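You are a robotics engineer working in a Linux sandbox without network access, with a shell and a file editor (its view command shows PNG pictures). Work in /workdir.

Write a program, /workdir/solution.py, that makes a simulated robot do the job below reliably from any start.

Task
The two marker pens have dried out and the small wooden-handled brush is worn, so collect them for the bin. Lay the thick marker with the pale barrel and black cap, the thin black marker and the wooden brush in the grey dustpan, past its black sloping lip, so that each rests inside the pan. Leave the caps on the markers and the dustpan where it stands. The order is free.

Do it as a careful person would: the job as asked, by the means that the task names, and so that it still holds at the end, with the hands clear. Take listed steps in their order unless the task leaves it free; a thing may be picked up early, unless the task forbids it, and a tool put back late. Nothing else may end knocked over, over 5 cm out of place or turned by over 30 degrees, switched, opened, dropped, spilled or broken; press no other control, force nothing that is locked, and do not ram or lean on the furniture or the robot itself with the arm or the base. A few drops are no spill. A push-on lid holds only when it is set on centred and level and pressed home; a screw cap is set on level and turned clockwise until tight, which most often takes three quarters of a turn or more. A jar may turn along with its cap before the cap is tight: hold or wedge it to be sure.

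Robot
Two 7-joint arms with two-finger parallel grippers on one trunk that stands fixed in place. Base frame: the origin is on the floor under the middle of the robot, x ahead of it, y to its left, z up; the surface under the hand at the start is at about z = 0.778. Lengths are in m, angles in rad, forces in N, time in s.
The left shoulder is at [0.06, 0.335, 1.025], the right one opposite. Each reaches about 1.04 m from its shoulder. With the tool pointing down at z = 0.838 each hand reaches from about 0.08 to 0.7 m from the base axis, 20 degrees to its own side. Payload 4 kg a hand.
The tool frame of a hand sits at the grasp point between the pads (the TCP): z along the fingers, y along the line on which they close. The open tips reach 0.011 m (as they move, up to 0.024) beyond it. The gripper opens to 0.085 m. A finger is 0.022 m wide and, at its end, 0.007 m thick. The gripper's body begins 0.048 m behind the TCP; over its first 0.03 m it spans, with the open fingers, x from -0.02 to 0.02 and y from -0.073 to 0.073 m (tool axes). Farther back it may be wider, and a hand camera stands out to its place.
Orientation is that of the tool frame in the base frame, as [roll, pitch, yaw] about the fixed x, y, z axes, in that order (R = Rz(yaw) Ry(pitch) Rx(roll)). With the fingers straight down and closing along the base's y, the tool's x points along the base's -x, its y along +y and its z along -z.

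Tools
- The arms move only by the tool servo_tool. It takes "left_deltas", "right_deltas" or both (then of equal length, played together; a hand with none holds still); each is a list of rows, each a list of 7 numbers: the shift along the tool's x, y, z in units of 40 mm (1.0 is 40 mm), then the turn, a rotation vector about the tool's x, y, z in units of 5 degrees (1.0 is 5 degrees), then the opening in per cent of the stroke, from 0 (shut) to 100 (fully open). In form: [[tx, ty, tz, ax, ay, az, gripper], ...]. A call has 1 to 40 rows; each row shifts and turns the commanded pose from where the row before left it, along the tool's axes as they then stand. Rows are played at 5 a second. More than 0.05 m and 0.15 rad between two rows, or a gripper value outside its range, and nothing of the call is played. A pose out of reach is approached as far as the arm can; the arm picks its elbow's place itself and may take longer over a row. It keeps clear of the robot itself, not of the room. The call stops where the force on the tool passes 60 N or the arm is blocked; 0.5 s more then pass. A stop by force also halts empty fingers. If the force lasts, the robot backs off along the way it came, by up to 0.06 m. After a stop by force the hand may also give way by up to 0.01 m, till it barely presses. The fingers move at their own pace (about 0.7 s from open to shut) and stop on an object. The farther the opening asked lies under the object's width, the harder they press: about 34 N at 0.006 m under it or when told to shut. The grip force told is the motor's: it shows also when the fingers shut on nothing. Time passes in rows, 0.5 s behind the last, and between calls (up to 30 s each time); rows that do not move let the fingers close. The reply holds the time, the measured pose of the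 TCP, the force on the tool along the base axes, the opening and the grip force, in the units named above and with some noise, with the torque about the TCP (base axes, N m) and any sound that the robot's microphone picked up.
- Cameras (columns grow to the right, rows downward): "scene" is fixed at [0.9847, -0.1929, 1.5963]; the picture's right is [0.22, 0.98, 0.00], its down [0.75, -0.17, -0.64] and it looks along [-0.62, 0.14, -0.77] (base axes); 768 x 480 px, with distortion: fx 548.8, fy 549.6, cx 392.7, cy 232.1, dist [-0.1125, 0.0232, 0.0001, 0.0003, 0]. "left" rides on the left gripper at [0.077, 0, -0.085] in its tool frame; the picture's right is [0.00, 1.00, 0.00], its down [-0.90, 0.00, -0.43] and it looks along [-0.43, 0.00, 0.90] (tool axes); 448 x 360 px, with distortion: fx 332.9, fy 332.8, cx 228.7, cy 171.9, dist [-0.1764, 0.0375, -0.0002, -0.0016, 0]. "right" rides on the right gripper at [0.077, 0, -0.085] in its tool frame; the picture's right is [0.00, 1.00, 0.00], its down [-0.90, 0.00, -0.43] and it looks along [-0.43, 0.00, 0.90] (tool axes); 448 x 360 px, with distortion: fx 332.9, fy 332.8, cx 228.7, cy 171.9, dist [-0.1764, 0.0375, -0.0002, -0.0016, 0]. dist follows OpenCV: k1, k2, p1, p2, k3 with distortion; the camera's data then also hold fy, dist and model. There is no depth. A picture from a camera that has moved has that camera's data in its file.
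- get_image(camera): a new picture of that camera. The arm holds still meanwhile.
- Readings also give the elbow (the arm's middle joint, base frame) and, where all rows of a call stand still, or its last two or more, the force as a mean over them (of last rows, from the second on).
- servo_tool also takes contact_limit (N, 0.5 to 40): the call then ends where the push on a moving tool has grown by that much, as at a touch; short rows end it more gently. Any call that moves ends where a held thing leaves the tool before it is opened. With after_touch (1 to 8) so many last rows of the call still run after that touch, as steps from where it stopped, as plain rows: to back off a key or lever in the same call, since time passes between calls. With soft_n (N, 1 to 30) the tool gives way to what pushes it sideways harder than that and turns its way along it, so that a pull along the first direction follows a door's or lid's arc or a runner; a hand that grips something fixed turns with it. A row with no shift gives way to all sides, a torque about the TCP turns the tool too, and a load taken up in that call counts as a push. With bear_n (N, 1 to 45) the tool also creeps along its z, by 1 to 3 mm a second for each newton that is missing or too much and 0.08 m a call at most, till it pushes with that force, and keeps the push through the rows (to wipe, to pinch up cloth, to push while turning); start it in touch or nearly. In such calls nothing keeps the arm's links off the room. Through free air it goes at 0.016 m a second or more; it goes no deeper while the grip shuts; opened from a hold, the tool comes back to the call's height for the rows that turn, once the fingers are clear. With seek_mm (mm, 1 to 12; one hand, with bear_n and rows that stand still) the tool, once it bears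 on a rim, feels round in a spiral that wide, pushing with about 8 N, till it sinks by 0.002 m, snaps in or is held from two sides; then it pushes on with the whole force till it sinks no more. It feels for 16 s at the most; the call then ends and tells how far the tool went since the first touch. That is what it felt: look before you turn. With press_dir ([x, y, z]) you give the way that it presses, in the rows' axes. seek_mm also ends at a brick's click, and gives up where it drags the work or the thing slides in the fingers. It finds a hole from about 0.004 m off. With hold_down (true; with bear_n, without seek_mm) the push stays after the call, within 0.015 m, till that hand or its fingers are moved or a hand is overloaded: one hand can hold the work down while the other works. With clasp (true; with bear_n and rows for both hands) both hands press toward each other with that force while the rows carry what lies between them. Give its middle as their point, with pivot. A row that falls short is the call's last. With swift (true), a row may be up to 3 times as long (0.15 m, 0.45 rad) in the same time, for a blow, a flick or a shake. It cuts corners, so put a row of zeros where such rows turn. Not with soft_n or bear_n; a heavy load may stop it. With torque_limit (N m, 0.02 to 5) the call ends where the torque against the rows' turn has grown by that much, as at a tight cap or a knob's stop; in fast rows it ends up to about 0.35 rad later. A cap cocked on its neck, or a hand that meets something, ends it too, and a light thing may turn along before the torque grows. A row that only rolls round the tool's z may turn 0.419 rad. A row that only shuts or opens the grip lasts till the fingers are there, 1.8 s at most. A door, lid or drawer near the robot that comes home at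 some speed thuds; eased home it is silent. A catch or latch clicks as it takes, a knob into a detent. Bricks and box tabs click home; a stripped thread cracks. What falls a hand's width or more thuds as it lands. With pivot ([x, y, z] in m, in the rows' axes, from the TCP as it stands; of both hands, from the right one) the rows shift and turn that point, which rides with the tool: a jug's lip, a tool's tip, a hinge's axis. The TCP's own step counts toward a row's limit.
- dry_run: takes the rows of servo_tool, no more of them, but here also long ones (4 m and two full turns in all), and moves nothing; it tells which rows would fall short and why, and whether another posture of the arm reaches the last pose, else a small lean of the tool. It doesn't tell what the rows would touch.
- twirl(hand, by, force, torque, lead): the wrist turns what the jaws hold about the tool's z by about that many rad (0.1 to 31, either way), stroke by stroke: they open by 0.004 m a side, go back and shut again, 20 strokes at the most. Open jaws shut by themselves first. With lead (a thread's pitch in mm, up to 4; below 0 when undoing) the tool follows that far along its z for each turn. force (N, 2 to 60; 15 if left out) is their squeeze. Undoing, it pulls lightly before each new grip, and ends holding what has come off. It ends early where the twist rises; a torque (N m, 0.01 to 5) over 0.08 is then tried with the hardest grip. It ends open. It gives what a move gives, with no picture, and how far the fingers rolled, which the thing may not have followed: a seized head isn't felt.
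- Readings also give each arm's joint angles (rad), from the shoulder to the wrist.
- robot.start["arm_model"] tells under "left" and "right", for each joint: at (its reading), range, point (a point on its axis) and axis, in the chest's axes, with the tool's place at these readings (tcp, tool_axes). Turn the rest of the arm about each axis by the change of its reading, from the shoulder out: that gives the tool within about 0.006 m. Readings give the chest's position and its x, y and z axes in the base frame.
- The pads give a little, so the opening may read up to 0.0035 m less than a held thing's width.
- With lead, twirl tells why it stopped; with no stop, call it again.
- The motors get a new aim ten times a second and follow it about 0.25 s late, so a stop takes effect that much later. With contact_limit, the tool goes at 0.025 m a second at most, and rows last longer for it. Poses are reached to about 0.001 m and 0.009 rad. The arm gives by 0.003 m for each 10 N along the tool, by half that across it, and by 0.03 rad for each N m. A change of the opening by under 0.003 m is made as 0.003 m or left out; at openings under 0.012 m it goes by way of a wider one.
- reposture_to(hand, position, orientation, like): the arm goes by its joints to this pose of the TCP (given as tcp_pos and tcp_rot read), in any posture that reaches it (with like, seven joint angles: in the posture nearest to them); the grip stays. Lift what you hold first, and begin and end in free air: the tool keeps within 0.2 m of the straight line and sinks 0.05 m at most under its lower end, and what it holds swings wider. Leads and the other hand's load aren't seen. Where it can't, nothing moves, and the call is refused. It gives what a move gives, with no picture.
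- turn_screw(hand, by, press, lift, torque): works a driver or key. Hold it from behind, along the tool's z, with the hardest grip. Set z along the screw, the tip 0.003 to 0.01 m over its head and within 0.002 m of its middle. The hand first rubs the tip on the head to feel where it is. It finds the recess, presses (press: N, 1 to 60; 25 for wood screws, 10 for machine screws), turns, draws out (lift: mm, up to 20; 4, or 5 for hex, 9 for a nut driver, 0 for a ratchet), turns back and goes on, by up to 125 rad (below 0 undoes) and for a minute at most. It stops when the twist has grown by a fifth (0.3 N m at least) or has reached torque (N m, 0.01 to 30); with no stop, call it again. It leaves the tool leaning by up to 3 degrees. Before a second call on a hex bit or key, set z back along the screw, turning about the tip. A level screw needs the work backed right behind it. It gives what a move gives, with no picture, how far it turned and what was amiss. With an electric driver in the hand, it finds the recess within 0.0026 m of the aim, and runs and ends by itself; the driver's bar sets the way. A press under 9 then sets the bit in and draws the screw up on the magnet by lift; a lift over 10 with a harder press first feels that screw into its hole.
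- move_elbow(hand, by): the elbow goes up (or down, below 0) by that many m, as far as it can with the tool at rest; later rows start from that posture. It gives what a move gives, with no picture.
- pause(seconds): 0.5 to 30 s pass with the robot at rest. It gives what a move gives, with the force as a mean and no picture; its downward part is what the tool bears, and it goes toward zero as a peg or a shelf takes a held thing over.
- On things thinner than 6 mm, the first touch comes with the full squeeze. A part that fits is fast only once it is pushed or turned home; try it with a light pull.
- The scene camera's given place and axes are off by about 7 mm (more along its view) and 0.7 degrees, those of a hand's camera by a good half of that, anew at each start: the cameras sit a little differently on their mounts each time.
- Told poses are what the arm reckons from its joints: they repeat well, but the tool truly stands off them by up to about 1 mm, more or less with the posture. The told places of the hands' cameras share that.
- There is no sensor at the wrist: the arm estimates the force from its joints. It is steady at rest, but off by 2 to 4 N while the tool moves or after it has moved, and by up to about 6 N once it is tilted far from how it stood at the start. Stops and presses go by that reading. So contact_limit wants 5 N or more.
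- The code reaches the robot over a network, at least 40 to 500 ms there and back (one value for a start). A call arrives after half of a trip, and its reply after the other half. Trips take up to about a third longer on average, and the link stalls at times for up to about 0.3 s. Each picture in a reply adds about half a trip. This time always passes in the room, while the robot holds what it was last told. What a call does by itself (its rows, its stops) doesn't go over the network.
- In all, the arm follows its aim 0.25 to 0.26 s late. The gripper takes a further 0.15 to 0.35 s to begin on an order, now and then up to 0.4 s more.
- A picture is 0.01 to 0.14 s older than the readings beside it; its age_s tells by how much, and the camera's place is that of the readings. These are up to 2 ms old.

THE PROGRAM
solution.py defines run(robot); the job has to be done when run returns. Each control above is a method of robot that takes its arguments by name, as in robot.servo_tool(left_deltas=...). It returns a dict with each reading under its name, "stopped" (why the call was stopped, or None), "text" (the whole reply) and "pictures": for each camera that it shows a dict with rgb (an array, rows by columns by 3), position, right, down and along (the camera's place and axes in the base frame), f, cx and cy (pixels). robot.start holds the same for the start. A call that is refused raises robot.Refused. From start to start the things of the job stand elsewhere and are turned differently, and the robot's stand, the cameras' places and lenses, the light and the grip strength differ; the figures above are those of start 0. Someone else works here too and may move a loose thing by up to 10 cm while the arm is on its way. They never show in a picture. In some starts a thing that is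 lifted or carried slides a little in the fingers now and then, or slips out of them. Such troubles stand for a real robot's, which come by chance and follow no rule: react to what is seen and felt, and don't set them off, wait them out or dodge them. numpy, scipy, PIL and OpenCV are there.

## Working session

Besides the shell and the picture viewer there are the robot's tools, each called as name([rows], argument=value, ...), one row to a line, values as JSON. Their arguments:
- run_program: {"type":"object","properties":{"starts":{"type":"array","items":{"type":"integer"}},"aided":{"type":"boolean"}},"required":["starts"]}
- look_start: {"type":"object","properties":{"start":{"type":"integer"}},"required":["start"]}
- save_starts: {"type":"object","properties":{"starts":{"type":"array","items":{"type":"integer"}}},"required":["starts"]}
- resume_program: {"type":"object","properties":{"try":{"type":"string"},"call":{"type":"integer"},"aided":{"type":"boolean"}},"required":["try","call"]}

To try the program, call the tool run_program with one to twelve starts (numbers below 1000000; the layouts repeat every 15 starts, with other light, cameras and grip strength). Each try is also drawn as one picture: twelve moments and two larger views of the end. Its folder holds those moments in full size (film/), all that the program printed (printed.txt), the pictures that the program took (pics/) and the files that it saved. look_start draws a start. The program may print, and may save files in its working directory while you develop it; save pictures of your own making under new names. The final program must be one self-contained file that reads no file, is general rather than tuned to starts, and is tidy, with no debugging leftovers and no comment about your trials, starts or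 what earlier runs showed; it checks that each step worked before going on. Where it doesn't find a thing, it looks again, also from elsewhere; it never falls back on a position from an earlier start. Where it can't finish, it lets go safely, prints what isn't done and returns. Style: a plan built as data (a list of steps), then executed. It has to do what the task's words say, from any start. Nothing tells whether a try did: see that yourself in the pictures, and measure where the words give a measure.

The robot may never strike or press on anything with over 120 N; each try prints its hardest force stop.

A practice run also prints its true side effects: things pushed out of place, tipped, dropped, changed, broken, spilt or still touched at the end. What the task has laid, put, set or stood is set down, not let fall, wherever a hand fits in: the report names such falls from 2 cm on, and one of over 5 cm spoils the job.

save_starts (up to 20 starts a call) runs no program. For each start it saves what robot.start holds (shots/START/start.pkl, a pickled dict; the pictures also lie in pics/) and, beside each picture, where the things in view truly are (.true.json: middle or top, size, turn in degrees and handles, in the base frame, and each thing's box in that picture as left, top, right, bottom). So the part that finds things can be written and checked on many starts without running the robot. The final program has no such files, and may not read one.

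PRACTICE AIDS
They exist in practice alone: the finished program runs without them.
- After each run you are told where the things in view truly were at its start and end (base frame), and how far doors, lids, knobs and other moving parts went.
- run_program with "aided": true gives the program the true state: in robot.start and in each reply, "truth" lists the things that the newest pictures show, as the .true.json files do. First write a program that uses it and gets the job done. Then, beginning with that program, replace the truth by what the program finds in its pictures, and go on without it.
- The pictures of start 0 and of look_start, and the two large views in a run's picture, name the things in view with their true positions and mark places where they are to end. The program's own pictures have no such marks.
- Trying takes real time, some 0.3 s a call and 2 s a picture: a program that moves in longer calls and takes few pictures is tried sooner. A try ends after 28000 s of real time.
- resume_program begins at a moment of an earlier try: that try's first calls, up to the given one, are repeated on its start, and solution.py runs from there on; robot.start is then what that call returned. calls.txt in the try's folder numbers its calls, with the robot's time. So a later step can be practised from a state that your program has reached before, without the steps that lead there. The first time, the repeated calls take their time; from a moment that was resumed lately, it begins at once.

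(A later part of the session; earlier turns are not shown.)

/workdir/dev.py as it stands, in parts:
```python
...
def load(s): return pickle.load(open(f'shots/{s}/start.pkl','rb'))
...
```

View /workdir/start0/pics/000_scene.png

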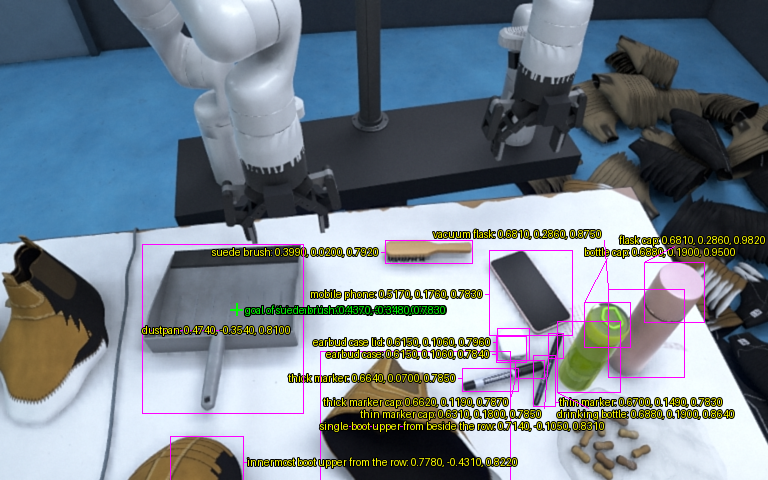

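View /workdir/runs/004_start1/film.png

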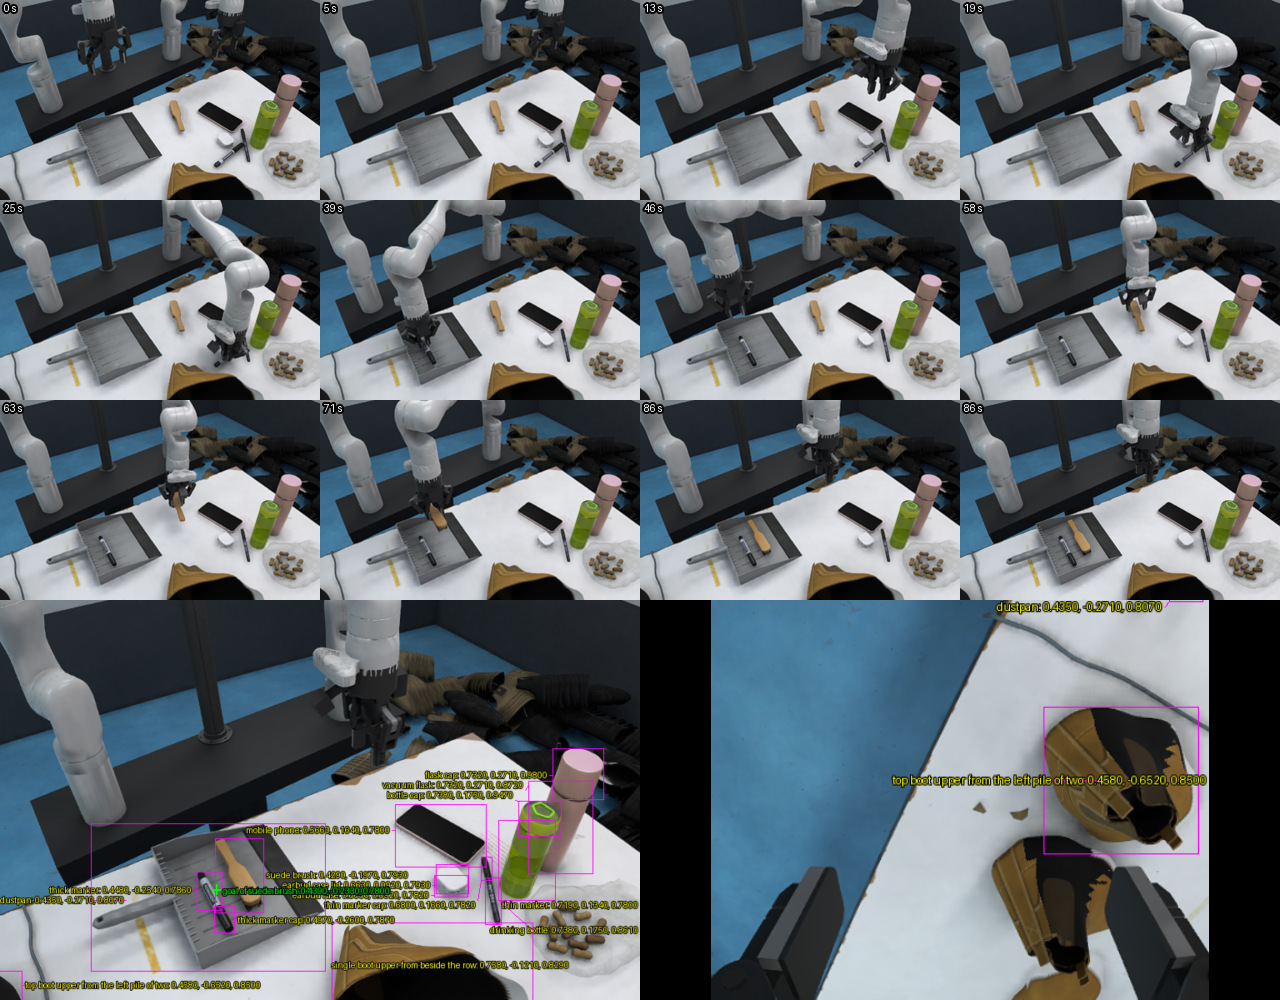

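```bash
cd /workdir && python - <<'E'
from dev import *
np.set_printoptions(precision=3,suppress=True,linewidth=200)
for s in range(20):
    r=load(s); print(s,r['left_tcp_pos'],r['left_tcp_rot'][2],r['left_joint angles'][6],r['right_tcp_pos'],r['right_tcp_rot'][2],r['right_joint angles'][6],r['chest position'])
print([k for k in r]); print([j['range'] for j in r['arm_model']['left']['joints']] if 'joints' in r['arm_model']['left'] else r['arm_model']['left'])
E
cat runs/004_start8/ev.txt | head -60; cat runs/005_start13/printed.txt | cut -c1-400
```

```text
0 [0.4361, 0.1461, 1.0557] -3.141 2.534 [0.4974, -0.2176, 1.0297] -3.138 2.55 [0.0001, 0.0001, 1.0249]
1 [0.4998, 0.2119, 1.0219] 3.141 2.615 [0.4221, -0.1833, 1.0811] 3.141 2.498 [0.0002, -0.0001, 1.025]
2 [0.4714, 0.2706, 1.0826] -3.14 2.414 [0.4303, -0.1607, 1.1187] -3.14 2.538 [0.0001, -0.0001, 1.0248]
3 [0.4344, 0.1489, 1.1192] 3.14 2.557 [0.4274, -0.168, 1.0731] 3.141 2.539 [0.0001, 0.0001, 1.0249]
4 [0.429, 0.1647, 1.0981] 3.141 2.58 [0.4363, -0.1452, 1.1175] -3.14 2.482 [-0.0001, 0.0001, 1.0249]
5 [0.4716, 0.2695, 1.0566] 3.141 2.702 [0.4417, -0.1272, 1.1143] 3.142 2.499 [0.0001, 0.0001, 1.0249]
6 [0.4753, 0.2636, 1.0737] -3.142 2.546 [0.4464, -0.1119, 1.0385] 3.141 2.423 [-0.0, 0.0, 1.0248]
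7 [0.4279, 0.1691, 1.071] -3.142 2.562 [0.5088, -0.1904, 1.0266] 3.14 2.487 [-0.0001, -0.0, 1.0248]
8 [0.4732, 0.2672, 1.0703] -3.142 2.902 [0.4543, -0.073, 1.0491] 3.138 2.452 [0.0002, 0.0, 1.0249]
9 [0.3793, 0.2606, 1.1253] 3.142 2.916 [0.4399, -0.1339, 1.0793] 3.14 2.461 [-0.0001, -0.0001, 1.0247]
10 [0.4731, 0.2677, 1.0559] -3.142 2.831 [0.4484, -0.1025, 1.0541] -3.142 2.44 [0.0, 0.0001, 1.0248]
11 [0.4418, 0.1286, 1.0868] 3.142 2.473 [0.4753, -0.2619, 1.0427] -3.141 2.67 [-0.0002, 0.0002, 1.0246]
12 [0.528, 0.127, 1.0254] -3.142 2.478 [0.4026, -0.2212, 1.093] 3.142 2.552 [-0.0001, 0.0, 1.0248]
13 [0.5346, 0.328, 1.0134] -3.142 -2.681 [0.426, -0.1732, 1.117] 3.14 2.576 [0.0001, -0.0, 1.0247]
14 [0.4923, 0.2303, 1.0413] 3.14 2.803 [0.4458, -0.1134, 1.1051] 3.14 2.48 [-0.0001, -0.0002, 1.0248]
15 [0.4456, 0.1139, 1.0953] 3.142 2.506 [0.4667, -0.2788, 1.0867] -3.141 2.492 [-0.0001, -0.0, 1.0249]
16 [0.4894, 0.2381, 1.0341] -3.14 2.335 [0.5108, -0.1868, 1.0359] -3.141 2.484 [-0.0, 0.0, 1.0246]
17 [0.4938, 0.2269, 1.0632] -3.14 2.365 [0.4459, -0.1126, 1.0405] 3.14 2.443 [-0.0001, -0.0001, 1.0248]
18 [0.4222, 0.183, 1.0798] -3.14 2.438 [0.5045, -0.2022, 1.0414] -3.142 2.519 [0.0001, 0.0002, 1.025]
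19 [0.4057, 0.2165, 1.1123] -3.141 2.339 [0.429, -0.1658, 1.1135] 3.141 2.58 [-0.0001, 0.0, 1.0248]
['stopped', 'text', 'time_s', 'left_tcp_pos', 'left_tcp_rot', 'left_force', 'left_moment', 'left_grip_width', 'left_grasp_force', 'left_joint angles', 'left_elbow', 'right_tcp_pos', 'right_tcp_rot', 'right_force', 'right_moment', 'right_grip_width', 'right_grasp_force', 'right_joint angles', 'right_elbow', 'chest position', 'chest axes', 'pictures', 'arm_model']
{'at': [-0.66113, 0.44541, -1.48981, 1.49051, 0.44436, 1.6078, 2.33944], 'range': [[-3.05433, 3.05433], [-2.19911, 2.19911], [-3.05433, 3.05433], [0.03491, 2.53073], [-3.05433, 3.05433], [-2.04204, 2.04204], [-3.05433, 3.05433]], 'point': [[0.06, 0.33, -0.1284], [0.0567, 0.3342, 0.0], [0.1243, 0.3949, 0.1899], [0.1917, 0.4466, 0.3824], [0.3323, 0.293, 0.393], [0.4057, 0.2168, 0.397], [0.4057, 0.2166, 0.2296]], 'axis': [[0.0, 0.0, -1.0], [-0.614, 0.7893, 0.0], [0.34, 0.2645, 0.9024], [0.6603, 0.6161, -0.4294], [0.6947, -0.7183, 0.0377], [0.7188, 0.6952, 0.0002], [0.0006, -0.0004, -1.0]], 'slides': [False, False, False, False, False, False, False], 'tcp': [0.4058, 0.2166, 0.0875], 'tool_axes': [[-1.0, 0.0, -0.0006], [0.0, 1.0, -0.0004], [0.0006, -0.0004, -1.0]]}
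   held 22.4 thick marker [-0.01   0.     0.019] 90 0.014 31.8 None []
   held 22.4 thick marker cap [-0.06  -0.001  0.017] 90 0.014 31.8 None []
22.4 None [0.7187, 0.215, 0.8111] [1.4, -1.2, 1.6] 0.014 31.8 ['left_mean force', 'right_mean force']
   held 23.7 thick marker [-0.011 -0.     0.019] 90 0.014 31.5 None []
   held 23.7 thick marker cap [-0.06  -0.     0.018] 90 0.014 31.5 None []
   held 25.1 thick marker [-0.01  -0.     0.019] 90 0.014 31.6 None []
   held 25.1 thick marker cap [-0.06  -0.     0.018] 90 0.014 31.6 None []
   held 28.0 thick marker [-0.011  0.001  0.018] 90 0.0137 31.7 None []
   held 28.0 thick marker cap [-0.06  -0.001  0.017] 90 0.0137 31.7 None []
   held 30.1 thick marker [-0.011  0.     0.019] 90 0.0137 32.3 None []
   held 30.1 thick marker cap [-0.06  -0.001  0.018] 90 0.0137 32.3 None []
   held 31.5 thick marker [-0.011  0.     0.018] 90 0.0137 31.7 None []
   held 31.5 thick marker cap [-0.06  -0.001  0.018] 90 0.0137 31.7 None []
   held 34.8 thick marker [-0.01  -0.     0.018] 90 0.0137 31.7 None []
   held 34.8 thick marker cap [-0.06  -0.001  0.017] 90 0.0137 31.7 None []
   held 37.8 thick marker [-0.01   0.     0.019] 90 0.0137 31.4 stopped in row 11 (left hand): the force on the tool changed by as much as was asked; the commanded pose now lies on the row's line, as far along as the tool got []
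   held 37.8 thick marker cap [-0.06  -0.     0.018] 90 0.0137 31.4 stopped in row 11 (left hand): the force on the tool changed by as much as was asked; the commanded pose now lies on the row's line, as far along as the tool got []
37.8 stopped in row 11 (left hand): the force on the tool changed by as much as was asked; the commanded pose now lies on the row's line, as far along as the tool got [0.499, -0.1523, 0.8146] [-0.8, -1.3, 1.8] 0.0137 31.4 ['stopped in row 11 (left hand)']
pick z 0.8105
   held 39.2 thick marker [-0.01   0.002  0.019] 90 0.0293 0.0 None []
   held 39.2 thick marker cap [-0.061  0.001  0.018] 90 0.0293 0.0 None []
   held 54.1 suede brush [-0.017  0.     0.017] 0 0.032 31.4 None []
54.1 None [0.4651, 0.1122, 0.8161] [-0.4, -1.7, 1.6] 0.032 31.4 ['left_mean force', 'right_mean force']
   held 55.4 suede brush [-0.017  0.     0.018] 1 0.032 31.9 None []
   held 56.8 suede brush [-0.017  0.     0.018] 0 0.032 32.2 None []
   held 58.5 suede brush [-0.016  0.     0.017] 0 0.032 31.9 None []
   held 60.7 suede brush [-0.017  0.     0.021] 0 0.032 32.2 None []
   held 62.2 suede brush [-0.017  0.     0.021] 0 0.032 31.8 None []
   held 65.5 suede brush [-0.017  0.     0.02 ] 0 0.032 31.8 None []
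   held 68.0 suede brush [-0.017 -0.     0.02 ] 0 0.032 32.2 stopped in row 10 (left hand): the force on the tool changed by as much as was asked; the commanded pose now lies on the row's line, as far along as the tool got []
68.0 stopped in row 10 (left hand): the force on the tool changed by as much as was asked; the commanded pose now lies on the row's line, as far along as the tool got [0.4449, -0.1571, 0.8233] [-0.6, -1.0, 1.6] 0.032 32.2 ['stopped in row 10 (left hand)']
pick z 0.8150000000000001
   held 69.7 suede brush [-0.017 -0.     0.02 ] 0 0.0515 0.1 None []
time_s: 4.8
left_tcp_pos: [0.5346, 0.328, 1.0134]
left_tcp_rot: [-3.14, 0.002, -3.142]
left_force: [1.2, 1.3, -1.2]
left_moment: [-0.22, 0.27, 0.07]
left_grip_width: 0.0853
left_grasp_force: 0.1
left_joint angles: [0.644, 0.579, 1.094, 1.454, -0.518, 1.417, -2.681]
left_elbow: [0.2531, 0.1961, 1.374]
right_tcp_pos: [0.2499, -0.6211, 1.1507]
right_tcp_rot: [-3.138, -0.002, 1.92]
right_force: [0.9, 0.8, 0.3]
right_mome
None
time_s: 7.2 left_tcp_pos: [0.4396, 0.1205, 1.1205] left_tcp_rot: [-3.141, -0.133, 3.14] left_force: [1.9, 1.8, -1.5] left_moment: [-0.32, 0.36, 0.04] left_grip_width: 0.0853 left_grasp_force: 0.1 left_joint angles: [1.15, 0.635, 1.431, 1.183, -0.637, 1.932, -3.06] left_elbow: [0.174, 0.1019, 1.36] right_tcp_pos: [0.25, -0.6207, 
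None
time_s: 8.2 left_tcp_pos: [0.4568, 0.1215, 1.1148] left_tcp_rot: [3.126, -0.126, -2.991] left_force: [1.2, 0.9, -0.1] left_moment: [-0.22, 0.29, -0.05] left_grip_width: 0.0853 left_grasp_force: 0.1 left_joint angles: [1.112, 0.791, 1.669, 1.154, -0.829, 2.053, -3.063] left_elbow: [0.206, 0.0631, 1.3161] left hand out of reach, a
None
time_s: 9.0 left_tcp_pos: [0.4582, 0.1229, 1.1129] left_tcp_rot: [3.131, -0.12, -2.977] left_force: [2.2, 1.4, -0.5] left_moment: [-0.19, 0.44, 0.0] left_grip_width: 0.0853 left_grasp_force: 0.1 left_joint angles: [1.112, 0.799, 1.689, 1.164, -0.843, 2.051, -3.061] left_elbow: [0.2071, 0.0609, 1.314] left hand out of reach, appr
```

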